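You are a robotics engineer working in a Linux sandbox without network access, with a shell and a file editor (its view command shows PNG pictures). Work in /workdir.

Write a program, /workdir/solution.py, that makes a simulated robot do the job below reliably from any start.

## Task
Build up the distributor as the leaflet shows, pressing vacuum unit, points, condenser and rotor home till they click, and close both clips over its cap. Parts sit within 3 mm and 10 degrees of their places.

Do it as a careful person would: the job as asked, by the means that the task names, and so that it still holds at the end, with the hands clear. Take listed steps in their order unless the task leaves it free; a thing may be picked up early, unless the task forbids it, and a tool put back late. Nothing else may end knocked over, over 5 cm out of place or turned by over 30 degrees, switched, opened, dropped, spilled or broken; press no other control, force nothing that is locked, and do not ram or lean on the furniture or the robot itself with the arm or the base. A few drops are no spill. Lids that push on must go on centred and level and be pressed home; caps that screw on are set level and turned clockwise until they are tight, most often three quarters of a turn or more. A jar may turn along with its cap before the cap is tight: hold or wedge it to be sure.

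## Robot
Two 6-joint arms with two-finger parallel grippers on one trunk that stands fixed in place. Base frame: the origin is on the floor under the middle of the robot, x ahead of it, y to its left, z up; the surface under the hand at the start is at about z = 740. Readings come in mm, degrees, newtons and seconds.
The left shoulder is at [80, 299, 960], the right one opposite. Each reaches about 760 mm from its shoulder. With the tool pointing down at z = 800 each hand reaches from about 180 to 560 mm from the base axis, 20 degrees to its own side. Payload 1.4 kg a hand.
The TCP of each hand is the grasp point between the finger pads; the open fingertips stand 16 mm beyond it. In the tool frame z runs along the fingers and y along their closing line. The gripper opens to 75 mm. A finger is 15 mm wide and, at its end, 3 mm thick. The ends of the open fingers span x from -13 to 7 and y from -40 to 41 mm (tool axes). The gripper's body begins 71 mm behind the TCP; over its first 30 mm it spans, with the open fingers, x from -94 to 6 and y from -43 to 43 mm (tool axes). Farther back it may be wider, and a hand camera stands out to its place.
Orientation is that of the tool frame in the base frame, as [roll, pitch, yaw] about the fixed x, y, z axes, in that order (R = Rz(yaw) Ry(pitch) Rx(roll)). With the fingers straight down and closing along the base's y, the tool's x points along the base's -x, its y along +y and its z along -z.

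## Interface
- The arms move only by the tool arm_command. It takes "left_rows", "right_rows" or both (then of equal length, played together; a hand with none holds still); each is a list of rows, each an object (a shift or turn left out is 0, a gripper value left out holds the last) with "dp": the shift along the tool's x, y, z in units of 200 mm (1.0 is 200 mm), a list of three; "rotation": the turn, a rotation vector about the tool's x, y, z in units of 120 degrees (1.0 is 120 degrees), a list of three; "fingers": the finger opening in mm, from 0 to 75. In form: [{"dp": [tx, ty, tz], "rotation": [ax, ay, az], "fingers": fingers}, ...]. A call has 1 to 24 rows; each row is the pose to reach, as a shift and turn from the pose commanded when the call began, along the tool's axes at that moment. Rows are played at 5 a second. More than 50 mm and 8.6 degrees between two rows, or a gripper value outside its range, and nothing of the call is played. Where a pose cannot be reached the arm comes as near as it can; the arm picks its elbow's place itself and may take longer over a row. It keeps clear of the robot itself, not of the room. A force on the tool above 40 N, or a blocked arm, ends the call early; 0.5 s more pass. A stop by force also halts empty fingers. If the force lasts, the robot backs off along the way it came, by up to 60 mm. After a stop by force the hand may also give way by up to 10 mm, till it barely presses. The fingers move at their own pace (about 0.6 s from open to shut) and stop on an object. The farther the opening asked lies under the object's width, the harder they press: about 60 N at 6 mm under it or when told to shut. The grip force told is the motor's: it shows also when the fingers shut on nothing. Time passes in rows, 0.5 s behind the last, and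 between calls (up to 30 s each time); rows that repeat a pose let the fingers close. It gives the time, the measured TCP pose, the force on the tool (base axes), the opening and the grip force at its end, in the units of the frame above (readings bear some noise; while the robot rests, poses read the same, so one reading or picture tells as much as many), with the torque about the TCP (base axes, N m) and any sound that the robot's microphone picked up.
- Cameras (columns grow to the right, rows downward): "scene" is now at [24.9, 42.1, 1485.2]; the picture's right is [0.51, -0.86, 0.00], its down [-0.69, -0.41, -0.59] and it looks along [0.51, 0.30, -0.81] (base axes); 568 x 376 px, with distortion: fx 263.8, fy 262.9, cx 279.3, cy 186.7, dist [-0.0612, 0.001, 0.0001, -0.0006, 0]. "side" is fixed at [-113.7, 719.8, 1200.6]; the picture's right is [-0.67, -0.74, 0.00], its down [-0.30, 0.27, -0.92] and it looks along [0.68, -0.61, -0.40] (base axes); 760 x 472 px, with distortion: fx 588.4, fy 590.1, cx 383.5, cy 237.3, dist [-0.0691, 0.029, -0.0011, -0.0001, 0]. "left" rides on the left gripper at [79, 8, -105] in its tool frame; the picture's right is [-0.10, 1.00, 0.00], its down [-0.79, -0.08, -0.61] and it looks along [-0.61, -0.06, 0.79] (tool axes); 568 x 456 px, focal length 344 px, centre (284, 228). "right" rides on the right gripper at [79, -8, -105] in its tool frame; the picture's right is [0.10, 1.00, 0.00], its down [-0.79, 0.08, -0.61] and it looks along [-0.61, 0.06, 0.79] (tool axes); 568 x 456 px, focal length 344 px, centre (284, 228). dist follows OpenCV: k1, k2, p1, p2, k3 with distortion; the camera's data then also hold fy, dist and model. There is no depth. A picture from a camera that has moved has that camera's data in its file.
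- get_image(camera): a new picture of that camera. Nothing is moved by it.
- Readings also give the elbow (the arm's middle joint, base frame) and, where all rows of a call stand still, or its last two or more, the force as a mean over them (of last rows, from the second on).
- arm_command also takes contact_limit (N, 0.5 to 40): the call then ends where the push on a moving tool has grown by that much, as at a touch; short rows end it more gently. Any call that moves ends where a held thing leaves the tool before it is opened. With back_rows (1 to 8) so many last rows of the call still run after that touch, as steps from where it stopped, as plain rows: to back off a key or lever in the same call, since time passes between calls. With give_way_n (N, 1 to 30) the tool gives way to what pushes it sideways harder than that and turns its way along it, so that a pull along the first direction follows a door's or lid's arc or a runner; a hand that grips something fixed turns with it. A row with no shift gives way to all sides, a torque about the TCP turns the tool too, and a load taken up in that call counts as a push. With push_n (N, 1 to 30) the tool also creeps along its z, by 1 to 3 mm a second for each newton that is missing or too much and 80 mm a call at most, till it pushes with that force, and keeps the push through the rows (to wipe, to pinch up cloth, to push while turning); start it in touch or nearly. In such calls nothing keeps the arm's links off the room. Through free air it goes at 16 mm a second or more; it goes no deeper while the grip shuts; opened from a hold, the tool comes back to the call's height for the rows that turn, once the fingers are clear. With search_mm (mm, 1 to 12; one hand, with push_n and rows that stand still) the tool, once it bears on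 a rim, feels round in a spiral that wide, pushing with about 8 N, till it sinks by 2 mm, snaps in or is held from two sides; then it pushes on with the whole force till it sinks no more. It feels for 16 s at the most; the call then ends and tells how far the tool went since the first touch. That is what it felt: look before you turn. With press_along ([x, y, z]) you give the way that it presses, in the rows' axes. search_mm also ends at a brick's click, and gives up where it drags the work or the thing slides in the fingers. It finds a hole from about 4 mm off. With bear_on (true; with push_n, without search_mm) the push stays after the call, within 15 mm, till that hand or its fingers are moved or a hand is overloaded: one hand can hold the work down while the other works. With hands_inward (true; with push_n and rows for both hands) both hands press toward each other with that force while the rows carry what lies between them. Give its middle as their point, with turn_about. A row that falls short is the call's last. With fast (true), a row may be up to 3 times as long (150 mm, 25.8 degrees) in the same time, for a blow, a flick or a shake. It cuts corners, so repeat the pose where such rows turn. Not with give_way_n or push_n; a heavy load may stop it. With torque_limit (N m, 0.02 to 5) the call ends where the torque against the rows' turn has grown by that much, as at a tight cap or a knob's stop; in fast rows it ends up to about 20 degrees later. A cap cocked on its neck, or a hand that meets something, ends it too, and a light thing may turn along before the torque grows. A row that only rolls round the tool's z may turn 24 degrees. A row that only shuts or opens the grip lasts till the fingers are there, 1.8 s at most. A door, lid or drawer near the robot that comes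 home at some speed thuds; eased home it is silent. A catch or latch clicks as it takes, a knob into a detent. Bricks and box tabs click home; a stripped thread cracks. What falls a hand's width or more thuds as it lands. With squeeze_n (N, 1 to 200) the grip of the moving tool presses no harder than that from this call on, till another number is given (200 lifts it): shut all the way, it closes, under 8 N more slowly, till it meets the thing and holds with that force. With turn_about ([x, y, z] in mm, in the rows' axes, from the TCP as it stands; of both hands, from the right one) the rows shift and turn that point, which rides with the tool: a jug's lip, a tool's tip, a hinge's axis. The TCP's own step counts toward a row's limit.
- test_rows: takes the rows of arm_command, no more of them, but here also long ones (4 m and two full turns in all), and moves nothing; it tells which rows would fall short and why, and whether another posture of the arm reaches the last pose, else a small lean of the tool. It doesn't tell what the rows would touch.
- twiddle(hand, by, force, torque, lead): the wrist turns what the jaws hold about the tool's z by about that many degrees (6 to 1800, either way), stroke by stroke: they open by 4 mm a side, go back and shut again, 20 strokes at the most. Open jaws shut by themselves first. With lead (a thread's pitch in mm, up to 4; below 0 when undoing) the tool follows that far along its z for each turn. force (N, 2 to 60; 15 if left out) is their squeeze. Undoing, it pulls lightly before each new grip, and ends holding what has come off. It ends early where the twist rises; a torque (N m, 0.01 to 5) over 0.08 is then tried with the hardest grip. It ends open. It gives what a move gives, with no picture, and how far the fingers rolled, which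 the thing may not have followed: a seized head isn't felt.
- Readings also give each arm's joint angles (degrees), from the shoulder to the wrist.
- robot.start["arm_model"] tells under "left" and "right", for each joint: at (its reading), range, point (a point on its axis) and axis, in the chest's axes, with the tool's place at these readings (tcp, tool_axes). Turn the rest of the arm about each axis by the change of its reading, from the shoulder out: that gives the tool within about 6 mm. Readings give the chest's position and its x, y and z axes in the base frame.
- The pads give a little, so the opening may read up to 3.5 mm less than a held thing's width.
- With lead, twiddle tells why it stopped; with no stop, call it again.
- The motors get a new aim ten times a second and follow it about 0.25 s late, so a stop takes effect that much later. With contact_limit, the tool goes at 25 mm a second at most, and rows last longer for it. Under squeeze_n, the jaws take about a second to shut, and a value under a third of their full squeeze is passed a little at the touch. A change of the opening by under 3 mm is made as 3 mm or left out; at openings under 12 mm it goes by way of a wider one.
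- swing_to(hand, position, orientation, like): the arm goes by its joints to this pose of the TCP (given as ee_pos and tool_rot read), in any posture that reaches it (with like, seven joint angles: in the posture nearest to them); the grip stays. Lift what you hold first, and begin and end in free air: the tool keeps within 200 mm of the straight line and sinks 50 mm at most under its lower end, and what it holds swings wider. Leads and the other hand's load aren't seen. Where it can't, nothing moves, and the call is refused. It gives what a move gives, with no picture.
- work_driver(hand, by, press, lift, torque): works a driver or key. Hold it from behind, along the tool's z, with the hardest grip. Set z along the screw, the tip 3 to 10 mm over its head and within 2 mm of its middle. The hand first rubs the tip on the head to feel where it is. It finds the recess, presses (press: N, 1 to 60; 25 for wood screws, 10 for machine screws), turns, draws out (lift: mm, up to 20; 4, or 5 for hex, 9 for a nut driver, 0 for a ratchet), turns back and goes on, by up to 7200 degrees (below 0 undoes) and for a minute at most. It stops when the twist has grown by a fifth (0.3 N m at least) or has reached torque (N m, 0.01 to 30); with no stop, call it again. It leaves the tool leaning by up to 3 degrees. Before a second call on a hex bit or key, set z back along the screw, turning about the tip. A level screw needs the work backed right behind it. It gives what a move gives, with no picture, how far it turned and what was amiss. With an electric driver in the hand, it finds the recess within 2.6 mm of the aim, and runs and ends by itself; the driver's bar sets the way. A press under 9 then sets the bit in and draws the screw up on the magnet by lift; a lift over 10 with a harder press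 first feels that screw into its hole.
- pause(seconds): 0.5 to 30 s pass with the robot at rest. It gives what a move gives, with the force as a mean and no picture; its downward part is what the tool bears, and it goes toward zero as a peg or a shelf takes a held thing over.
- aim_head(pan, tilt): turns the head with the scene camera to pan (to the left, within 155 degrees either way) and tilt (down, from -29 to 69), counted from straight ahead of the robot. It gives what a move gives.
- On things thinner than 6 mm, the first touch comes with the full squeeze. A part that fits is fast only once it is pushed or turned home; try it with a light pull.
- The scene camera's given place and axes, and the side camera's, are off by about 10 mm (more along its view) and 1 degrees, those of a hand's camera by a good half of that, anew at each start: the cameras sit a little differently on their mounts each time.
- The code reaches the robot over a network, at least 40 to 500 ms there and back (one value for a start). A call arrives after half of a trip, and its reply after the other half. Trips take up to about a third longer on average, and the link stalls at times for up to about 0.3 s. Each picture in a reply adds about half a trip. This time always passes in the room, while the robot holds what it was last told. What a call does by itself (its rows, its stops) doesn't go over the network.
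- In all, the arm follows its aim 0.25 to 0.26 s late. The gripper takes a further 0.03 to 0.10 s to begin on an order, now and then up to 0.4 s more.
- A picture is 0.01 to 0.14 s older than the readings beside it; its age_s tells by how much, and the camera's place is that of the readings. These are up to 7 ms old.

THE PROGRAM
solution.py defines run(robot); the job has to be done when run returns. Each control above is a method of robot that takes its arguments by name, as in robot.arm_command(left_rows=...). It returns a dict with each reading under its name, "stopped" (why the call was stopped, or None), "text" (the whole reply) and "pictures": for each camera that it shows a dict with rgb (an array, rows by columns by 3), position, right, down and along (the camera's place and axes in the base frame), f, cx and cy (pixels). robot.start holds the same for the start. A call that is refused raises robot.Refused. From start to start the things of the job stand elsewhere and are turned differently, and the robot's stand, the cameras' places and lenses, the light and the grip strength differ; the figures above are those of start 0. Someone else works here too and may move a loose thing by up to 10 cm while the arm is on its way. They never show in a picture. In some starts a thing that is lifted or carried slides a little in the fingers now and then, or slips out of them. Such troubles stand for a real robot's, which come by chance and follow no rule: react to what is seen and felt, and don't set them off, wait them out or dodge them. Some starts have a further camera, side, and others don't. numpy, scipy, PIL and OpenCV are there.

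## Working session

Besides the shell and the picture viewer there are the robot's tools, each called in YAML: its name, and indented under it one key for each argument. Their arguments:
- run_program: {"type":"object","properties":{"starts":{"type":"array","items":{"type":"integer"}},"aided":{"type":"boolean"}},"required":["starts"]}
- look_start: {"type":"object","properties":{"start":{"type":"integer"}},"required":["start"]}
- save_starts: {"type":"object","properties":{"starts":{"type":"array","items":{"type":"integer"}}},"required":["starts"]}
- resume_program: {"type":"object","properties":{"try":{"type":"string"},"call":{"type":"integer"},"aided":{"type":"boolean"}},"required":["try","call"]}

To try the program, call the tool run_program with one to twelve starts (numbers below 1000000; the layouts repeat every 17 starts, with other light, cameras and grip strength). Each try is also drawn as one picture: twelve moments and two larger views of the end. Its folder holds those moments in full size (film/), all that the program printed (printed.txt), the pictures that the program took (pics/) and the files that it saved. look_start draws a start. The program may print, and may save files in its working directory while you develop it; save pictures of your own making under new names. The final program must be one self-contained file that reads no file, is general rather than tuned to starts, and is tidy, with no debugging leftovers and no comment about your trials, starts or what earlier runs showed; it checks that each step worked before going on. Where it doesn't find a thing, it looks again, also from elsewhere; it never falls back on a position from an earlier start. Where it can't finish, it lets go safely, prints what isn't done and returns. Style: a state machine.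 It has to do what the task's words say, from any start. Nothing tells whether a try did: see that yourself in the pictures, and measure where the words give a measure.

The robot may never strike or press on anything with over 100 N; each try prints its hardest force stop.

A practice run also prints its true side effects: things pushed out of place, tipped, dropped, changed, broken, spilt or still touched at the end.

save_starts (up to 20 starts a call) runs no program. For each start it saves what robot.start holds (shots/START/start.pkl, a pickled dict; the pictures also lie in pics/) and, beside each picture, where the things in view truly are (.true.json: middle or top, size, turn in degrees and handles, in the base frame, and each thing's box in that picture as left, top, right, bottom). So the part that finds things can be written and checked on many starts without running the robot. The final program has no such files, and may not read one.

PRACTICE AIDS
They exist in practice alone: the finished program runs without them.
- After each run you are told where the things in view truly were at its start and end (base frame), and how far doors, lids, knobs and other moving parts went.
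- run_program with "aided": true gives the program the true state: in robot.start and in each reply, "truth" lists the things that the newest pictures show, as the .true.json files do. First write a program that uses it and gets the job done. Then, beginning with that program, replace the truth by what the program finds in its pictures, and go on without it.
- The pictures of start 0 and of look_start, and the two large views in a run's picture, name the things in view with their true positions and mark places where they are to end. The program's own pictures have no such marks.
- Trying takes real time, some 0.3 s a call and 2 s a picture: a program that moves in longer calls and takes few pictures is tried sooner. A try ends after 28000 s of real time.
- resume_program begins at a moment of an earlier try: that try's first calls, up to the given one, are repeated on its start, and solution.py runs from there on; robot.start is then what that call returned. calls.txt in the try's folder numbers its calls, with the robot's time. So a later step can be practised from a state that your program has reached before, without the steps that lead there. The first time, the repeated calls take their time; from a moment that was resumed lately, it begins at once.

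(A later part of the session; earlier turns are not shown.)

```bash
cd /workdir && cat src/h_job.py | sed -n 1,330p
```

```text
# ----------------------------------------------------------------------------------------------
# The job as a state machine: each state does one step, checks it and returns the next state
# ----------------------------------------------------------------------------------------------

PATIENCE = 32
PRESSES = [(8, 0, 0), (14, 0, 0), (19, 0, 0), (24, 0, 0), (24, 0, 3), (24, 0, -3), (29, 0, 0), (29, 2, 0), (29, -2, 0),
           (34, 0, 0), (34, 0, 4), (34, 0, -4)]
GRIP_SPREAD = np.array([0.9, 0.7, 0.9, 1.0, 0.7, 1.5])
FINGER_FACES = np.array([[1, 0, 0], [0, cos(12), sin(12)], [0, -cos(12), sin(12)], [-cos(42), 0, sin(42)]])
CLIP_ARC = [(62, 100), (42, 108)] + [(35 + angle / 18, angle) for angle in range(98, 0, -8)]
ASIDES = [0.8 * math.sqrt(max(k - 1, 0)) * np.array([cos(137 * k), sin(137 * k)]) for k in range(14)]


class Job(Crew):
    def __init__(self, robot):
        super().__init__(robot)
        self.step, self.seated, self.open_clips = 0, [], [1, -1]
        self.part = self.move = self.way_out = self.last_place = self.oriented = None
        self.tries, self.clicks, self.presses, self.shunned, self.unhemmed = 0, 0, [], [], []

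    # ---- what is where

    @property
    def seat(self):
        return SEATS[self.step]

    @property
    def loose(self):
        return [thing for thing in self.world.things if thing.kind in GRASPS and thing not in self.seated]

    def others(self, *parts):
        return [thing for thing in self.world.things if thing not in parts]

    def base_frame(self, seat):
        """Where a seat's base is, or will be."""
        placed = [thing.frame for thing in [self.housing] + self.seated if thing.kind is seat.base]
        return placed[0] if placed else self.housing.frame @ [s for s in SEATS if s.kind is seat.base][-1].frames[0]

    def track_assembly(self, view):
        for thing in [self.housing] + [thing for thing in self.seated if thing.kind in (PLATE, SHAFT)]:
            self.world.track(view, thing)

    def free_spots(self, part):
        """Some places on the bare bench where a part could be laid down."""
        radius = part.kind.mesh.radius
        places = carry(self.housing.frame, [(x, y, 0) for x in range(-170, 60, 25) for y in range(-380, 381, 25)
                                            if math.hypot(x, y) > 140 + radius])
        places = np.array([place for place in places if place[0] > 270
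                           and points_gap(self.others(part), place[None] + 15 * UP, 200) > radius + 35])
        handy = [(360, 0), (400, 150), (400, -150), (400, 300), (400, -300), part.middle[:2]]
        return np.unique([places[np.linalg.norm(places[:, :2] - near, axis=1).argmin()] for near in handy], axis=0)

    # ---- planning

    def planner(self, part, others):
        seat = next(seat for seat in SEATS[self.step:] if seat.kind is part.kind)
        shunned = [(arm, tool) for kind, arm, tool in self.shunned if kind is part.kind]
        least_room = np.interp(self.tries, (4, 10), (2, 0.2))
        return Planner(self.arms, others, part, seat, self.base_frame(seat), shunned, least_room)

    def best_move(self, parts, leave_out=()):
        """The best move that brings one of these parts to its seat or nearer to it."""
        moves = []
        for part in parts:
            planner = self.planner(part, self.others(part, *leave_out))
            moves.append(planner.plan(self.free_spots(part)))
        return min(filter(None, moves), key=lambda move: move.cost + 4 * (not move.final), default=None)

    def rescue(self):
        """The move that takes a later part from where the assembly would come to hem it in."""
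        for part in self.loose:
            turn = next(index for index, seat in enumerate(SEATS) if seat.kind is part.kind)
            if turn > self.step and part not in self.unhemmed:
                ahead = SEATS[self.step:turn]
                then = [thing for thing in self.others(part) if thing.kind not in [seat.kind for seat in ahead]]
                then += [Thing(seat.kind, self.base_frame(seat) @ seat.frames[0]) for seat in ahead]
                later = min(self.planner(part, then).picks().values(), default=math.inf)
                if later < 3.5:
                    self.unhemmed.append(part)
                    continue
                planner = self.planner(part, self.others(part))
                picks = planner.picks()
                if not picks and not self.unblock([part]):
                    return planner.shove()
                if min(picks.values(), default=math.inf) < later - 1.5:
                    return planner.relay(picks, self.free_spots(part))
        return None

    def unblock(self, parts):
        """The move of a loose part that is in the way of these."""
        def nearness(thing):
            return min(norm(thing.middle - other.middle) for other in parts + [self.housing]) - thing.kind.mesh.radius

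        near = sorted((thing for thing in self.loose if thing not in parts), key=nearness)
        count = next((count for count in range(1, len(near) + 1) if self.best_move(parts, near[:count])), 0)
        for blocker in reversed(near[:count]):
            planner = self.planner(blocker, self.others(blocker))
            move = planner.relay(planner.picks(), self.free_spots(blocker))
            if move:
                return move
        return None

    # ---- states: finding and choosing

    def start(self):
        self.survey()
        return self.choose

    def choose(self):
        """Plans the next move."""
        self.tries, self.presses = self.tries + 1, list(PRESSES)
        if self.tries > PATIENCE:
            return self.give_up
        if self.step == len(SEATS):
            return self.close_clip if self.open_clips else self.review
        due = [part for part in self.loose if part.kind is self.seat.kind]
        if not due:
            return self.seek
        if self.seat.kind is CAP and due[0] is not self.oriented:
            return self.orient
        self.move = (self.rescue() or self.best_move(due) or self.unblock(due)
                     or self.planner(due[0], self.others(due[0])).shove())
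        if self.move is None:
            self.last_place = due[0].middle
            self.world.things.remove(due[0])
            raise Setback(f"no way was found to seat the {self.seat.kind.name}")
        self.part = self.move.part
        return self.approach

    def seek(self):
        """Searches the bench for the part that is due, first round where it was last."""
        kind, region = self.seat.kind, self.bench(240 + 12 * self.tries)
        near = 0 if self.last_place is None else np.linalg.norm((GRID - self.last_place)[..., :2], axis=2)
        for view in self.sweep(region * (1 + 30 * np.exp(-(near / 110) ** 2)), 14):
            self.study(view, [kind], region, anyhow=True)
            if any(part.kind is kind for part in self.loose):
                return self.choose
        return self.seek_aloft

    def seek_aloft(self):
        """Searches the housing, and what is built on it, for the part that is due."""
        kind = self.seat.kind
        for distance in (200, 250) * 3:
            view = self.look_at(carry(self.housing.frame, (0, 0, 70)), distance + kind.mesh.radius)
            if view:
                self.world.track(view, self.housing)
                fit = best_of(self.world.perched(view, kind))
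                if fit:
                    self.world.add(view, kind, fit)
                    return self.choose
        self.tries += 6
        raise Setback(f"the {kind.name} was not found")

    def orient(self):
        """Looks at the cap from the side, as only its lugs tell how it is turned."""
        cap = self.world.find(CAP)[0]
        for distance in (260, 300, 260, 340):
            view = self.look_at(cap.middle, distance)
            if view:
                self.last_place, cap = cap.middle, self.world.find_again(view, cap)
                if cap is None:
                    raise Setback("the cap is no longer where it was")
                self.oriented = self.world.orient(view, cap)
                if self.oriented:
                    return self.choose
        self.oriented = cap
        return self.choose

    # ---- states: taking a part

    def grasp_pose(self, height):
        return withdrawn(self.part.frame @ self.move.grasp.tool, height)

    def approach(self):
        """Hovers over the part and makes sure that it still lies as planned."""
        arm, old = self.move.arm, self.part
        self.travel(arm, raised(arm, self.grasp_pose(DRAW_BACK), HOVER - DRAW_BACK), self.move.grasp.opening)
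        view, planned = self.look(arm), carry(old.frame, old.kind.mesh.points)
        if norm(old.middle - self.housing.middle) < 170:
            self.track_assembly(view)
        self.last_place, self.part = old.middle, self.world.find_again(view, old)
        if self.part is None:
            raise Setback(f"the {old.kind.name} is no longer where it was")
        moved = np.linalg.norm(carry(self.part.frame, old.kind.mesh.points) - planned, axis=1).max()
        if moved > 7 or min(joint_room(arm.joints_for(self.grasp_pose(height))) for height in (0, 18)) < 1:
            return self.choose
        return self.shove if self.move.shoved else self.grip

    def shove(self):
        """Shoves a part that the fingers cannot get round to a better place."""
        arm, part, goal = self.move.arm, self.part, self.move.goal
        self.way_out = self.grasp_pose(25)
        arm.glide(self.grasp_pose(12), 4)
        arm.settle(self.grasp_pose(0), 1.5)
        arm.glide(goal @ self.move.grasp.tool, 2, free=False)
        self.world.things.remove(part)
        self.leave(goal, resting_doubt(part.kind, goal, 10, 20))
        return self.choose

    def grip(self):
        """Goes down round the part, closes the fingers and lifts it, unless it is in its seat already."""
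        arm, part = self.move.arm, self.part
        self.way_out = self.grasp_pose(25)
        arm.glide(self.grasp_pose(18), 4)
        view = self.look(arm)
        if not (self.world.track(view, part) or self.world.hides(view, part)):
            raise Setback(f"the {part.kind.name} is not between the fingers")
        arm.glide(self.grasp_pose(5), 2.5)
        arm.settle(self.grasp_pose(0), 0.9)
        if arm.miss(self.grasp_pose(0)) > 6:
            raise Setback(f"the fingers do not get round the {part.kind.name}")
        lying = inv(arm.tool) @ part.frame
        self.close_on(lying, self.world.doubt(view, part))
        self.world.things.remove(part)
        if not (self.move.final and self.docked):
            sunk = part.kind is SHAFT and part.frame[2, 2] > 0.95
            arm.glide(shift(0, 0, 48 if sunk else 12) @ arm.tool, 2.5, free=False)
            self.rise(arm, 30)
        self.way_out = None
        turned = [arm.load.frame @ pose(rz(turn)) for turn in (-15, 15) if part.kind in TURN_IN_GRIP]
        if not self.world.track_load(self.look(arm), lying, *turned):
            raise Setback(f"the {part.kind.name} is not seen in the fingers")
        return self.convey

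    def close_on(self, lying, doubt):
        """Shuts the fingers on the part, which lies at this frame in the tool's axes and is squared by them."""
        arm, grasp, kind = self.move.arm, self.move.grasp, self.part.kind
        arm.set_fingers(0)
        if not grasp.width - 3.5 < arm.opening < grasp.width + (2.8 if grasp.firm else 4):
            raise Setback(f"the fingers did not close on the {kind.name} as they should")
        middle, across = carry(lying, grasp.middle), lying[:3, :3] @ grasp.square[:3, 1]
        squaring = rotmat(unit(np.cross(across, (0, 1, 0))) * angle_between(across, (0, 1, 0)))
        held = pose(squaring, middle * [1, 0, 1]) @ shift(*-middle) @ lying
        arm.load = Thing(kind, held, doubt + doubt_about(held, middle * [1, 0, 1], GRIP_SPREAD))
        if kind in TURN_IN_GRIP:
            arm.load.doubt += doubt_about(np.eye(4), grasp.middle, [0, 0, 0, 0, 0, 6])

    def sight(self):
        """Measures the load, unless its seat hides too much of it, and what it is to go into."""
        view = self.look(self.move.arm)
        if not (self.world.track_load(view) or self.docked):
            raise Setback(f"the {self.part.kind.name} is not seen in the fingers")
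        self.track_assembly(view)

    def convey(self):
        """Plans again with the grasp as it turned out."""
        arm, planned = self.move.arm, self.move
        slid = norm(carry(arm.load.frame - inv(planned.grasp.tool), planned.grasp.middle))
        grasp = Grasp(inv(arm.load.frame), planned.grasp.middle, planned.grasp.width, planned.grasp.play,
                      firm=planned.grasp.firm and slid < 7)
        if planned.final and self.docked:
            planned.grasp = grasp
            return self.line_up
        planner, held = self.planner(self.part, self.world.things), {(arm, grasp): 0}
        move = planner.seatings(held, least_room=-0.8).get((arm, grasp)) if planned.final else None
        self.move = (move or planner.relay(held, self.free_spots(self.part))
                     or Move(0, self.part, arm, grasp, self.part.frame))
        return self.line_up if self.move.final else self.set_down

    def set_down(self):
        """Lays the part on the bench."""
        arm, kind, goal = self.move.arm, self.part.kind, self.move.goal
        self.travel(arm, raised(arm, goal @ inv(arm.load.frame), 25))
        self.world.track_load(self.look(arm))
        arm.glide(shift(0, 0, 4) @ goal @ inv(arm.load.frame), 3)
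        arm.glide(shift(0, 0, -1) @ goal @ inv(arm.load.frame), free=False)
        arm.set_fingers(self.move.grasp.opening)
        self.leave(kind.lying_near(goal), resting_doubt(kind, goal, 6, 10))
        return self.choose

    def leave(self, frame, doubt):
        """Notes where the part was left and draws the fingers back from it."""
        arm = self.move.arm
        self.part, arm.load, self.way_out = Thing(self.part.kind, frame, doubt), None, None
        self.world.things.append(self.part)
        arm.glide(shift(0, 0, 18) @ arm.tool if self.move.final else withdrawn(arm.tool, 22), 3, free=False)

    # ---- states: seating a part

    @property
    def way(self):
        return self.base_frame(self.seat)[:3, :3] @ self.seat.way

    def place_near(self, frame):
        """Of the places that the seat allows, the one nearest to a frame."""
        return min((self.base_frame(self.seat) @ place for place in self.seat.frames),
                   key=lambda place: norm(step_between(place, frame)))

    @property
    def goal(self):
        return self.place_near(self.move.goal)

    def across(self, amounts):
        """A vector at right angles to the way in."""
        first = unit(np.cross(self.way, (0, 1, 0) if self.seat.way[2] else UP))
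        return amounts[0] * first + amounts[1] * np.cross(self.way, first)

    def seat_pose(self, out, aside=(0, 0), twist=0):
        """The tool's pose with the part so far out of its seat, aside, and twisted about the way in."""
        part = self.goal @ pose(rotmat(self.seat.way * twist))
        return shift(*(self.across(aside) - self.way * out)) @ part @ inv(self.move.arm.load.frame)

    def offset(self, aside=(0, 0)):
        """How far the load is out of its seat, and how far off the line that leads there."""
        arm = self.move.arm
        miss = ((arm.tool - self.seat_pose(0, aside)) @ arm.load.frame)[:3, 3]
        return -miss @ self.way, norm(np.cross(miss, self.way))

    @property
    def docked(self):
        """Whether the load is in the mouth of its seat."""
        out, off = self.offset()
        return -4 < out < self.seat.mouth + 2.5 and off < 4

    def line_up(self):
        """Brings the part before the mouth of its seat."""
        arm, seat, self.clicks = self.move.arm, self.seat, self.link.clicks
        if not self.docked:
            gap = next((gap for gap in (24, 20, 16)
                        if joint_room(arm.joints_for(self.seat_pose(seat.mouth + gap))) > 1), 12)
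            self.travel(arm, arm.reach(self.seat_pose(seat.mouth + gap)))
            self.sight()
        self.way_out = self.seat_pose(seat.mouth + 12)
        arm.glide(self.seat_pose(seat.mouth + 8), 3)
        self.sight()
        return self.insert

    def ease(self):
        """Takes the strain off the arm where the load is."""
        arm = self.move.arm
```

```bash
cd /workdir && cat src/h_job.py | sed -n 330,600p
```

```text
        arm = self.move.arm
        joints = arm.joints_for(self.seat_pose(self.offset()[0] + 0.5) @ inv(arm.tweak))
        arm.bear([(arm.joints if joint_room(joints) < 0 else joints, np.zeros(3))], self.goal[:3, 3])

    def wiggle(self, out, force, twist, aside=(0, 0)):
        """Presses the load lightly and twists it to and fro."""
        arm = self.move.arm
        path = [arm.joints_for(self.seat_pose(out, aside, twist * sin(angle)) @ inv(arm.tweak))
                for angle in range(0, 361, 24)]
        path = [joints for joints in path if joint_room(joints) >= 0] or [arm.joints]
        arm.follow(path, arm.strain(force * self.way, self.goal[:3, 3]), free=False)

    def creep_up(self, aside):
        """Comes close to the mouth in short steps that correct the load's place across the way."""
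        arm, mouth = self.move.arm, self.seat.mouth
        for gap in (4.5, 2.5, 2, 1.5, 1.5):
            arm.glide(self.seat_pose(mouth + gap, aside), 1)
            out, off = self.offset(aside)
            if gap < 3 and off < 0.5 or out < mouth + 0.5 and off < 1:
                break

    def insert(self):
        """Slides the part in, and tries again, more and more aside, while it stays on the rim."""
        arm, seat = self.move.arm, self.seat
        for count, aside in enumerate(ASIDES):
            self.creep_up(aside)
            arm.glide(self.seat_pose(seat.inside - 2, aside), 0.9, free=False)
            self.wiggle(seat.inside - 2, 2 * (not seat.let_go), 10 if seat.turned_in else 3, aside)
            self.sight()
            if self.offset()[0] < np.interp(count, (1, 6), (seat.inside, seat.mouth - 1)):
                arm.glide(self.seat_pose(seat.let_go), 2, free=False)
                return self.press if seat.clicks else self.bed_in
            self.ease()
            arm.glide(self.seat_pose(seat.mouth + 8), 2.5)
        raise Setback(f"the {seat.kind.name} does not go in")

    def bed_in(self):
        """Works a part that does not click down into its seat and sets its turn right."""
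        arm = self.move.arm
        if not self.seat.let_go:
            self.wiggle(0, 4, 3)
            self.sight()
            if abs(step_between(self.goal, arm.tool @ arm.load.frame)[5]) > 2:
                with contextlib.suppress(Setback):
                    arm.glide(self.seat_pose(0), 1, free=False)
        return self.release

    @property
    def clicked(self):
        return self.link.clicks > self.clicks

    def press_till_click(self, arm, tool, way, point, play):
        """Presses in short strokes, harder and harder and rocking a little, while the hand stays in its place."""
        while self.presses and not self.clicked:
            force, *rock = self.presses.pop(0)
            with contextlib.suppress(Setback):
                level, push = arm.reach(tool), force * way
                rocked = arm.reach(pose(rotmat(tool[:3, :2] @ rock), point) @ shift(*-point) @ tool)
                arm.bear([(level, push), (rocked, push), (level, 3 * way)], point)
            if arm.miss(tool) > play:
                break
        return self.clicked

    def press(self):
        """Presses the part home, and lines it up again where a blocked arm has backed off with it."""
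        self.wiggle(0, 4, 3)
        if self.press_till_click(self.move.arm, self.seat_pose(0), self.way, self.goal[:3, 3], 9):
            return self.release
        if not self.presses:
            raise Setback(f"the {self.part.kind.name} does not click")
        return self.line_up

    def release(self):
        """Takes the strain off the arm and lets go of the part in its seat."""
        arm = self.move.arm
        self.ease()
        arm.set_fingers(self.move.grasp.opening)
        self.leave(self.goal, doubt_about(self.goal, self.goal[:3, 3], ASKEW_SPREAD))
        self.rise(arm, 35)
        return self.check

    def sits(self):
        return self.seat.holds(self.part, self.place_near(self.part.frame))

    def inspect(self):
        """Looks at the part that was let go, from elsewhere too, till it is seen to sit right."""
        view = self.look(self.move.arm)
        for distance in (160, 200, 240, None):
            if view:
                self.track_assembly(view)
                self.part = self.world.track_seated(view, self.part, self.goal)
            if distance is None or self.part in self.world.marks and self.sits():
                break
            view = self.look_at(self.part.middle, distance + 2 * self.part.kind.mesh.radius)
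        if self.part not in self.world.marks:
            self.last_place = self.part.middle
            self.world.things.remove(self.part)
            raise Setback(f"the {self.part.kind.name} is not seen in its seat")

    def check(self):
        """Makes sure that the part has clicked, or else that it is seen to sit in its place."""
        kind = self.part.kind
        if not (self.seat.clicks and self.clicked):
            self.inspect()
            if self.seat.clicks or not self.sits():
                raise Setback(f"the {kind.name} does not sit right")
        self.tries, self.shunned = 0, []
        if self.step + 1 < len(SEATS) and SEATS[self.step + 1].turned_in:
            self.step += 1
            if not self.sits():
                return self.choose
        turn = step_between(self.place_near(self.part.frame), self.part.frame)[5]
        self.world.things.remove(self.part)
        place = self.base_frame(self.seat) @ self.seat.frames[0] @ pose(rz(turn))
        self.seated.append(near_place(kind, place, SNUG_SPREAD))
        self.world.things.append(self.seated[-1])
        self.step += 1
        return self.choose

    # ---- states: the clips and the end

    def clip_way(self, side, rot):
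        """Tool poses that bring the shut fingertips under a clip's tab and lift it up to the cap."""
        hinge = clip_frame(self.housing.frame, side, 0)
        return [pose(hinge[:3, :3] @ rot, carry(hinge, (0, radius * sin(angle), radius * cos(angle))))
                @ shift(*-FINGERTIP) for radius, angle in CLIP_ARC]

    def plan_clip(self, side):
        """The arm that closes a clip best, and the tool's turn in the axes of the clip's hinge."""
        options, inward = [], -side * self.housing.frame[:3, 1]
        for swing, lean, roll in itertools.product(range(-75, 76, 15), (55, 45, 35, 25), range(0, 360, 15)):
            rot = rz(swing) @ rx(-lean) @ rz(roll) @ DOWN
            ramp = (FINGER_FACES @ rot[2]).max()
            way = self.clip_way(side, rot) if ramp > sin(21) else []
            for arm in self.arms:
                path = [arm.joints_for(tool) for tool in way[::2] + way[-1:]]
                if path and min(map(joint_room, path)) > 4:
                    strain = arm.strain(25 * inward, carry(way[-1], FINGERTIP), path[-1])
                    cost = 10 * max(0, 0.65 - ramp) + abs(swing) / 40 + np.abs(strain).max() / 10
                    options.append((cost + max(0, 2 - joint_room(path[-1] + strain)) / 4, arm, rot, path))
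        best = None
        for cost, arm, rot, path in sorted(options, key=lambda option: option[0]):
            if best is None or cost < best[0]:
                away = min(arm_gap(self.others(*self.seated, self.housing, *self.world.find(CLIP)), arm, joints, 0)
                           for joints in path)
                close = min(things_gap(self.seated, shift(*(-12 * inward)) @ arm.tool_at(joints), 0) for joints in path)
                cost += max(0, 15 - away) / 3 + max(0, 15 - close) / 2
                if away > 4 and close > 10 and (best is None or cost < best[0]):
                    best = cost, arm, rot
        if best is None:
            raise Setback("a clip is out of reach")
        return best[1:]

    def close_clip(self):
        """Lifts a clip with the fingertips and presses it over the cap till it clicks."""
        side, self.move, self.clicks = self.open_clips[0], None, self.link.clicks
        arm, rot = self.plan_clip(side)
        self.travel(arm, arm.reach(self.clip_way(side, rot)[0]), 0)
        self.track_assembly(self.look(arm))
        way, inward = self.clip_way(side, rot), -side * self.housing.frame[:3, 1]
        self.way_out = shift(*(-50 * inward)) @ way[-1]
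        arm.glide(way[1], 3)
        arm.follow([arm.reach(tool) for tool in way[2:]], free=False)
        arm.glide(shift(*(-10 * inward)) @ way[-1], 2.5, free=False)
        arm.settle(shift(*(-5 * inward)) @ way[-1], 1.2)
        arm.glide(way[-1], 1, free=False)
        if not self.press_till_click(arm, way[-1], inward, carry(way[-1], FINGERTIP), 15):
            raise Setback("a clip does not click")
        self.open_clips.pop(0)
        self.clips[side].frame = clip_frame(self.housing.frame, side, 0)
        self.back_out(arm)
        return self.choose

    def review(self):
        """Looks the work over till the cap is seen in its seat and each clip against it."""
        def worth(arm, joints):
            return -abs(carry(inv(self.housing.frame), arm.tool_at(joints)[:3, 3])[1] - 80 * sum(unseen)) / 40

        place, unseen, sprung, cap_sits = self.seated[-1].prior, {1, -1}, set(), False
        for distance in (250, 280) * 3:
            view = self.look_at(place[:3, 3], distance, worth=worth) if unseen or not cap_sits else None
            if view:
                self.world.track(view, self.housing)
                self.seated[-1] = cap = self.world.track_seated(view, self.seated[-1], place)
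                cap_sits = cap_sits or cap in self.world.marks and SEATS[-1].holds(cap, place)
                angles = {side: self.clip_angle(view, side) for side in unseen}
                unseen -= {side for side, angle in angles.items() if angle in (0, 15)}
                sprung |= {side for side, angle in angles.items() if angle}
        self.open_clips = list(sprung & unseen)
        if not cap_sits:
            self.step -= 1
            return self.give_up
        return self.choose if self.open_clips else self.finish

    def finish(self):
        self.park()
        print("The distributor is built up and both clips are closed.")

    # ---- states: after a setback

    def after(self, setback):
        print(f"Setback: {setback}")
        self.tries += 1
        return self.recover if self.tries < PATIENCE + 6 else self.give_up

    def back_out(self, arm):
        """Draws the hand back. After a stop its aim may lie well beyond it, which a swing then sets right."""
        way_out, self.way_out = self.way_out, None
        if way_out is not None:
            arm.glide(way_out, 3, free=False)
            if not arm.aim_known and arm.miss(way_out) > 10:
                arm.swing(arm.reach(way_out))

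    def recover(self):
        """Backs out of where the arm was stopped, and has what it still holds laid down."""
        arm, move = self.working, self.move
        if self.floor:
            return self.start
        if move and arm is move.arm:
            self.shunned.append((move.part.kind, arm, move.grasp.tool))
            if arm.load:
                arm.set_fingers(0)
            if arm.load and arm.opening < move.grasp.width - 5:
                self.last_place, arm.load = carry(arm.tool, arm.load.middle), None
            if arm.load is None:
                arm.set_fingers(move.grasp.opening)
            elif move.final and (self.seat.turned_in or self.docked and self.clicked):
                return self.release
        if arm:
            self.back_out(arm)
        if arm and arm.load:
            move.final = False
            return self.convey
        return self.choose

    def give_up(self):
        """Lets go, clears the hands and tells what is left to do."""
        left = [seat.kind.name for seat in SEATS[self.step:] if not seat.turned_in or seat is self.seat]
        print("Not done:", ", ".join(left + ["clip"] * len(self.open_clips)))
        with contextlib.suppress(Setback):
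            if self.working and self.working.load:
                self.let_down(self.working)
            self.park()

    def let_down(self, arm):
        """Lowers the load till it rests on something, and opens the fingers."""
        height = carry(arm.tool @ arm.load.frame, arm.load.kind.cloud)[:, 2].min() - TABLE
        with contextlib.suppress(Setback):
            arm.play(arm.line(shift(0, 0, -height) @ arm.tool, 5), contact_limit=12)
        arm.load = None
        arm.set_fingers(self.move.grasp.opening)


def run(robot):
    job = Job(robot)
    state = job.start
    while state:
        try:
            state = state()
        except (Setback, np.linalg.LinAlgError) as setback:
            state = job.after(setback)
```

```bash
cd /workdir && cat src/g_crew.py; cat tleaf.sh; cat tleaf.py
```

```text
# ----------------------------------------------------------------------------------------------
# Moving about and looking
# ----------------------------------------------------------------------------------------------

LOOSE = [CAP, PLATE, SHAFT, VACUUM, ROTOR, BLOCK, POINTS, WEIGHT, WEIGHT, CONDENSER]


def clip_frame(housing, side, angle):
    return housing @ pose(rz(90 - 90 * side)) @ pose(rx(-angle), CLIP_PIVOT)


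class Crew:
    """The two arms, of which one works while the other is parked, and what they know of the bench."""

    def __init__(self, robot):
        self.link = Link(robot)
        self.arms = [Arm(self.link, name) for name in ("left", "right")]
        self.world = World(self.arms)
        self.floor, self.working, self.visited, self.clips = 130, None, [], {}

    @property
    def housing(self):
        return self.world.find(HOUSING)[0]

    @staticmethod
    def parking(arm):
        return nominal_joints(arm.side, pose(DOWN, (200, 420 * arm.side, 980)))

    def park(self):
        if self.working:
            self.travel(self.working, self.parking(self.working))
            # A stop of either arm moves the aims of both, so that of a parked arm cannot be trusted.
            self.working.aim_known, self.working = False, None

    def travel(self, arm, goal, opening=None):
        """Takes an arm to joint angles on a route clear of everything known."""
        if self.working is not arm:
            self.park()
        self.working = arm
        paths = (route(self.world.things, arm, goal, self.floor, care) for care in (1, 0.6, 0.3, 0.1))
        path = goal is not None and next(filter(None, paths), None)
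        if not path:
            raise Setback(f"the {arm.name} arm finds no route")
        arm.tweak = np.eye(4)
        if not arm.aim_known:
            arm.go(path[:1])
            with contextlib.suppress(Setback):
                arm.swing(path[0])
        arm.go(path)
        if opening is not None and abs(arm.opening - opening) > 2:
            arm.set_fingers(opening)

    @staticmethod
    def rise(arm, height):
        joints = raised(arm, arm.tool, height)
        if joints is not None:
            arm.go([joints])

    def look(self, arm):
        for old in self.world.views if not self.floor else []:
            old.picture = old.cover = None
        view = View(arm, self.link.picture(arm.name))
        if arm.load is None and len(self.world.mounts[arm]) < 5:
            self.world.measure_mount(view)
        return view

    def look_at(self, point, distance, arms=None, worth=None):
        """Looks at a point from a good place that has not been used for it before."""
        options = []
        for arm in arms or self.arms:
            for cost, joints in viewpoints(self.world.things, arm, point, distance, self.floor):
                repeats = sum(other is arm and np.abs(joints - seen).max() < 12 for other, seen in self.visited[-12:])
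                cost += 2 * repeats + 0.5 * (arm is not self.working) + norm(point - arm.foot) / 200
                options.append((cost - (worth(arm, joints) if worth else 0), arm, joints))
        for _, arm, joints in sorted(options, key=lambda option: option[0])[:6]:
            if arm is not self.working or route(self.world.things, arm, joints, self.floor):
                self.visited.append((arm, joints))
                self.travel(arm, joints)
                return self.look(arm)
        return None

    def sweep(self, interest, limit):
        """Yields views of the bench that go where the interest is greatest and use it up."""
        interest = interest.astype(np.float32)
        for _ in range(limit):
            smooth = cv2.GaussianBlur(interest, (0, 0), 40 / GRID_PACE)
            point = GRID[np.unravel_index(smooth.argmax(), smooth.shape)]
            interest *= 1 - 0.6 * (np.linalg.norm(GRID - point, axis=2) < 70)
            view = self.look_at(point, 350) or self.look_at(point, 430)
            if view:
                yield view
                interest *= 1 - 0.8 * self.shown(view)

    def shown(self, view):
        """The part of the grid that a view shows well."""
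        self.world.cover(view)
        return cv2.erode(view.shows(GRID)[1].astype(np.uint8), np.ones((13, 13), np.uint8))

    def bench(self, depth=250):
        """The part of the grid that belongs to the job: round the housing and not under the leaflet."""
        x, y, _ = np.moveaxis(carry(inv(self.housing.frame), GRID), -1, 0)
        behind, beside, _ = np.moveaxis(carry(inv(self.world.find(LEAFLET)[0].frame), GRID), -1, 0)
        return (np.abs(x) < depth) & (np.abs(y) < 470) & ((behind < 0) | (np.abs(beside) > 210))

    def spot(self, view, kinds, region, anyhow=False):
        """Adds the things of these kinds that a view shows in a region to the map."""
        for kind in kinds:
            self.world.cover(view)
            rests = kind.rests if anyhow or kind is SHAFT else kind.rests[:2 if kind is POINTS else 1]
            points = self.world.spots(view, kind, region)
            fit = best_of(self.world.identify(view, kind, point, rests) for point in points)
            if fit:
                self.world.add(view, kind, fit)

    def missing(self, kinds):
        return [kind for index, kind in enumerate(kinds) if kinds[:index].count(kind) >= len(self.world.find(kind))]

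    def find_housing(self):
        ahead = (GRID[..., 0] > 320) & (np.linalg.norm(GRID[..., :2], axis=2) < 680)
        for view in self.sweep(ahead * np.exp(-(GRID[..., 1] / 400) ** 2) * (GRID[..., 0] < 560), 16):
            self.spot(view, [HOUSING], ahead)
            if self.world.find(HOUSING):
                return view
        raise Setback("the housing was not found")

    def calibrate(self, arm):
        """Looks at the housing from the places that tell most about an arm's errors."""
        def worth(_, joints):
            slopes = self.world.slopes_to(arm, joints, self.housing) / VIEW_NOISE[:, None]
            return 0.5 * np.linalg.slogdet(np.eye(6) + slopes @ self.world.covariance @ slopes.T)[1]

        views = []
        for _ in range(7):
            view = (self.look_at(self.housing.middle, 250, [arm], worth)
                    or self.look_at(self.housing.middle, 400, [arm], worth))
            fit = view and self.world.fit(view, self.housing)
            fit = fit and fit.slide().settle().best_turn(HOUSING.alike)
            if fit and fit.plausible:
                self.world.record(view, self.housing, fit)
                views.append(view)
            if view is None or len(views) == 4:
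                break
        return views

    def survey(self):
        """Finds the housing, learns the arms' errors by it, and finds the leaflet and the parts."""
        self.world, self.working = World(self.arms), None
        for arm in sorted(self.arms, key=lambda arm: -arm.side * arm.tool[1, 3]):
            arm.swing(self.parking(arm))
            arm.aim_known = False
        views = [self.find_housing()]
        self.world.things.append(Thing(LEAFLET, self.housing.frame @ shift(110, 0, 0)))
        for arm in sorted(self.arms, key=lambda arm: arm is not self.working):
            views += self.calibrate(arm)
        self.housing.anchor(np.eye(6) * 0.02 ** 2)
        self.clips = {side: Thing(CLIP, clip_frame(self.housing.frame, side, CLIP_OPEN), np.diag(CLIP_SPREAD ** 2))
                      for side in (1, -1)}
        self.world.things += self.clips.values()
        self.world.place_leaflet(views)
        interest = self.bench().astype(float)
        for view in views:
            self.spot(view, self.missing(LOOSE), self.bench())
            interest *= 1 - 0.8 * self.shown(view)
        for count, view in enumerate(self.sweep(interest, 20)):
            views.append(view)
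            self.study(view, self.missing(LOOSE), self.bench(), anyhow=count > 9)
            if not self.missing(LOOSE):
                break
        self.world.place_leaflet(views)
        self.floor = 0

    def study(self, view, kinds, region, anyhow):
        """Measures the large things that a view shows and looks for those that are missing."""
        for kind in (HOUSING, CAP, PLATE):
            for thing in self.world.find(kind):
                self.world.track(view, thing)
        self.spot(view, kinds, region, anyhow)

    def clip_angle(self, view, side):
        """The angle at which a view shows a clip, or None where it is not made out."""
        clip, fits = self.clips[side], {}
        for angle in range(CLIP_OPEN, -1, -15):
            clip.frame = clip_frame(self.housing.frame, side, angle)
            fits[angle] = self.world.measure(view, clip)
        angle = max(filter(fits.get, fits), key=lambda angle: fits[angle].score, default=None)
        clip.frame = clip_frame(self.housing.frame, side, angle or 0)
        return angle
cd /workdir; R=$(for s in $(seq 0 16); do ls -d runs/03[56]_start$s | head -1; done | xargs -n1 basename); A=$(echo "$R" | head -9); B=$(echo "$R" | tail -8)
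(OUT=chk_a.png python3 tleaf.py $A 072_start226 > a.txt 2>&1 &  OUT=chk_c.png python3 tleaf.py $B 062_start213 > b.txt 2>&1; wait); tail -10 a.txt; tail -10 b.txt
python3 -c "
import cv2,numpy as np
cv2.imwrite('chk_b.png',np.vstack([cv2.imread('chk_a.png'),cv2.imread('chk_c.png')]))"
from rp import *
import json,textwrap,maps
ns={}; exec(textwrap.dedent(open('/workdir/old_leaf.py').read()),vars(ck),ns); old_place=ns['place_leaflet']
def survey_views(run):
    d=f'/workdir/runs/{run}'; call=min(int(c[:-4]) for c in os.listdir(d+'/ck') if c!='0.pkl')
    job=load(run,call); T=tape(run); w=job.world; V=[]
    for i,(n,k,r) in enumerate(T[:call+1]):
        if n!='get_image': 
            job.link.readings=r; continue
        arm=job.arms[k['camera']=='right']; v=View(arm,Picture(r['pictures'][k['camera']]))
        c=[o for o in w.views if o.arm is arm and np.abs(o.joints-v.joints).max()<2]
        if c: c[0].picture=v.picture; c[0].hand=v.hand; V.append(c[0])
    return job,V
ONE=f'/tmp/off/one{os.getpid()}.png'
if __name__=='__main__':
  tiles=[]
  for run in sys.argv[1:]:
    job,V=survey_views(run); w=job.world; s=int(run.split('start')[1])%17; all_things=list(w.things); out=[]
    for f,n in ((old_place,9),(World.place_leaflet,9),(World.place_leaflet,99)):
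        w.things=[t for t in all_things if n>9 or t.kind in (HOUSING,CLIP)]; t=time.time(); f(w,V[:n]); out.append(leaf(job))
    lf=[x for x in maps.layout(s) if 'leaflet' in x['name']]; F=w.find(LEAFLET)[0].frame
    print(run,s,len(V),'old',out[0],'new',out[1],out[2],f'{time.time()-t:.1f}s',[(carry(inv(F),x['centre'])[:2].round().tolist(),x.get('yaw')) for x in lf[:1]],flush=True)
    def seen(v): return v.shows(carry(F,np.linspace((0,-210,0),(0,210,0),30)))[1].sum()
    draw(job,[max(V,key=seen)]*3,[out[0],out[2]],ONE,3); tiles.append(cv2.resize(cv2.imread(ONE)[:,:426],(320,256)))
  while len(tiles)%5: tiles.append(tiles[0]*0)
  cv2.imwrite(os.environ.get('OUT','chk_a.png'),np.vstack([np.hstack(tiles[i:i+5]) for i in range(0,len(tiles),5)]))
```

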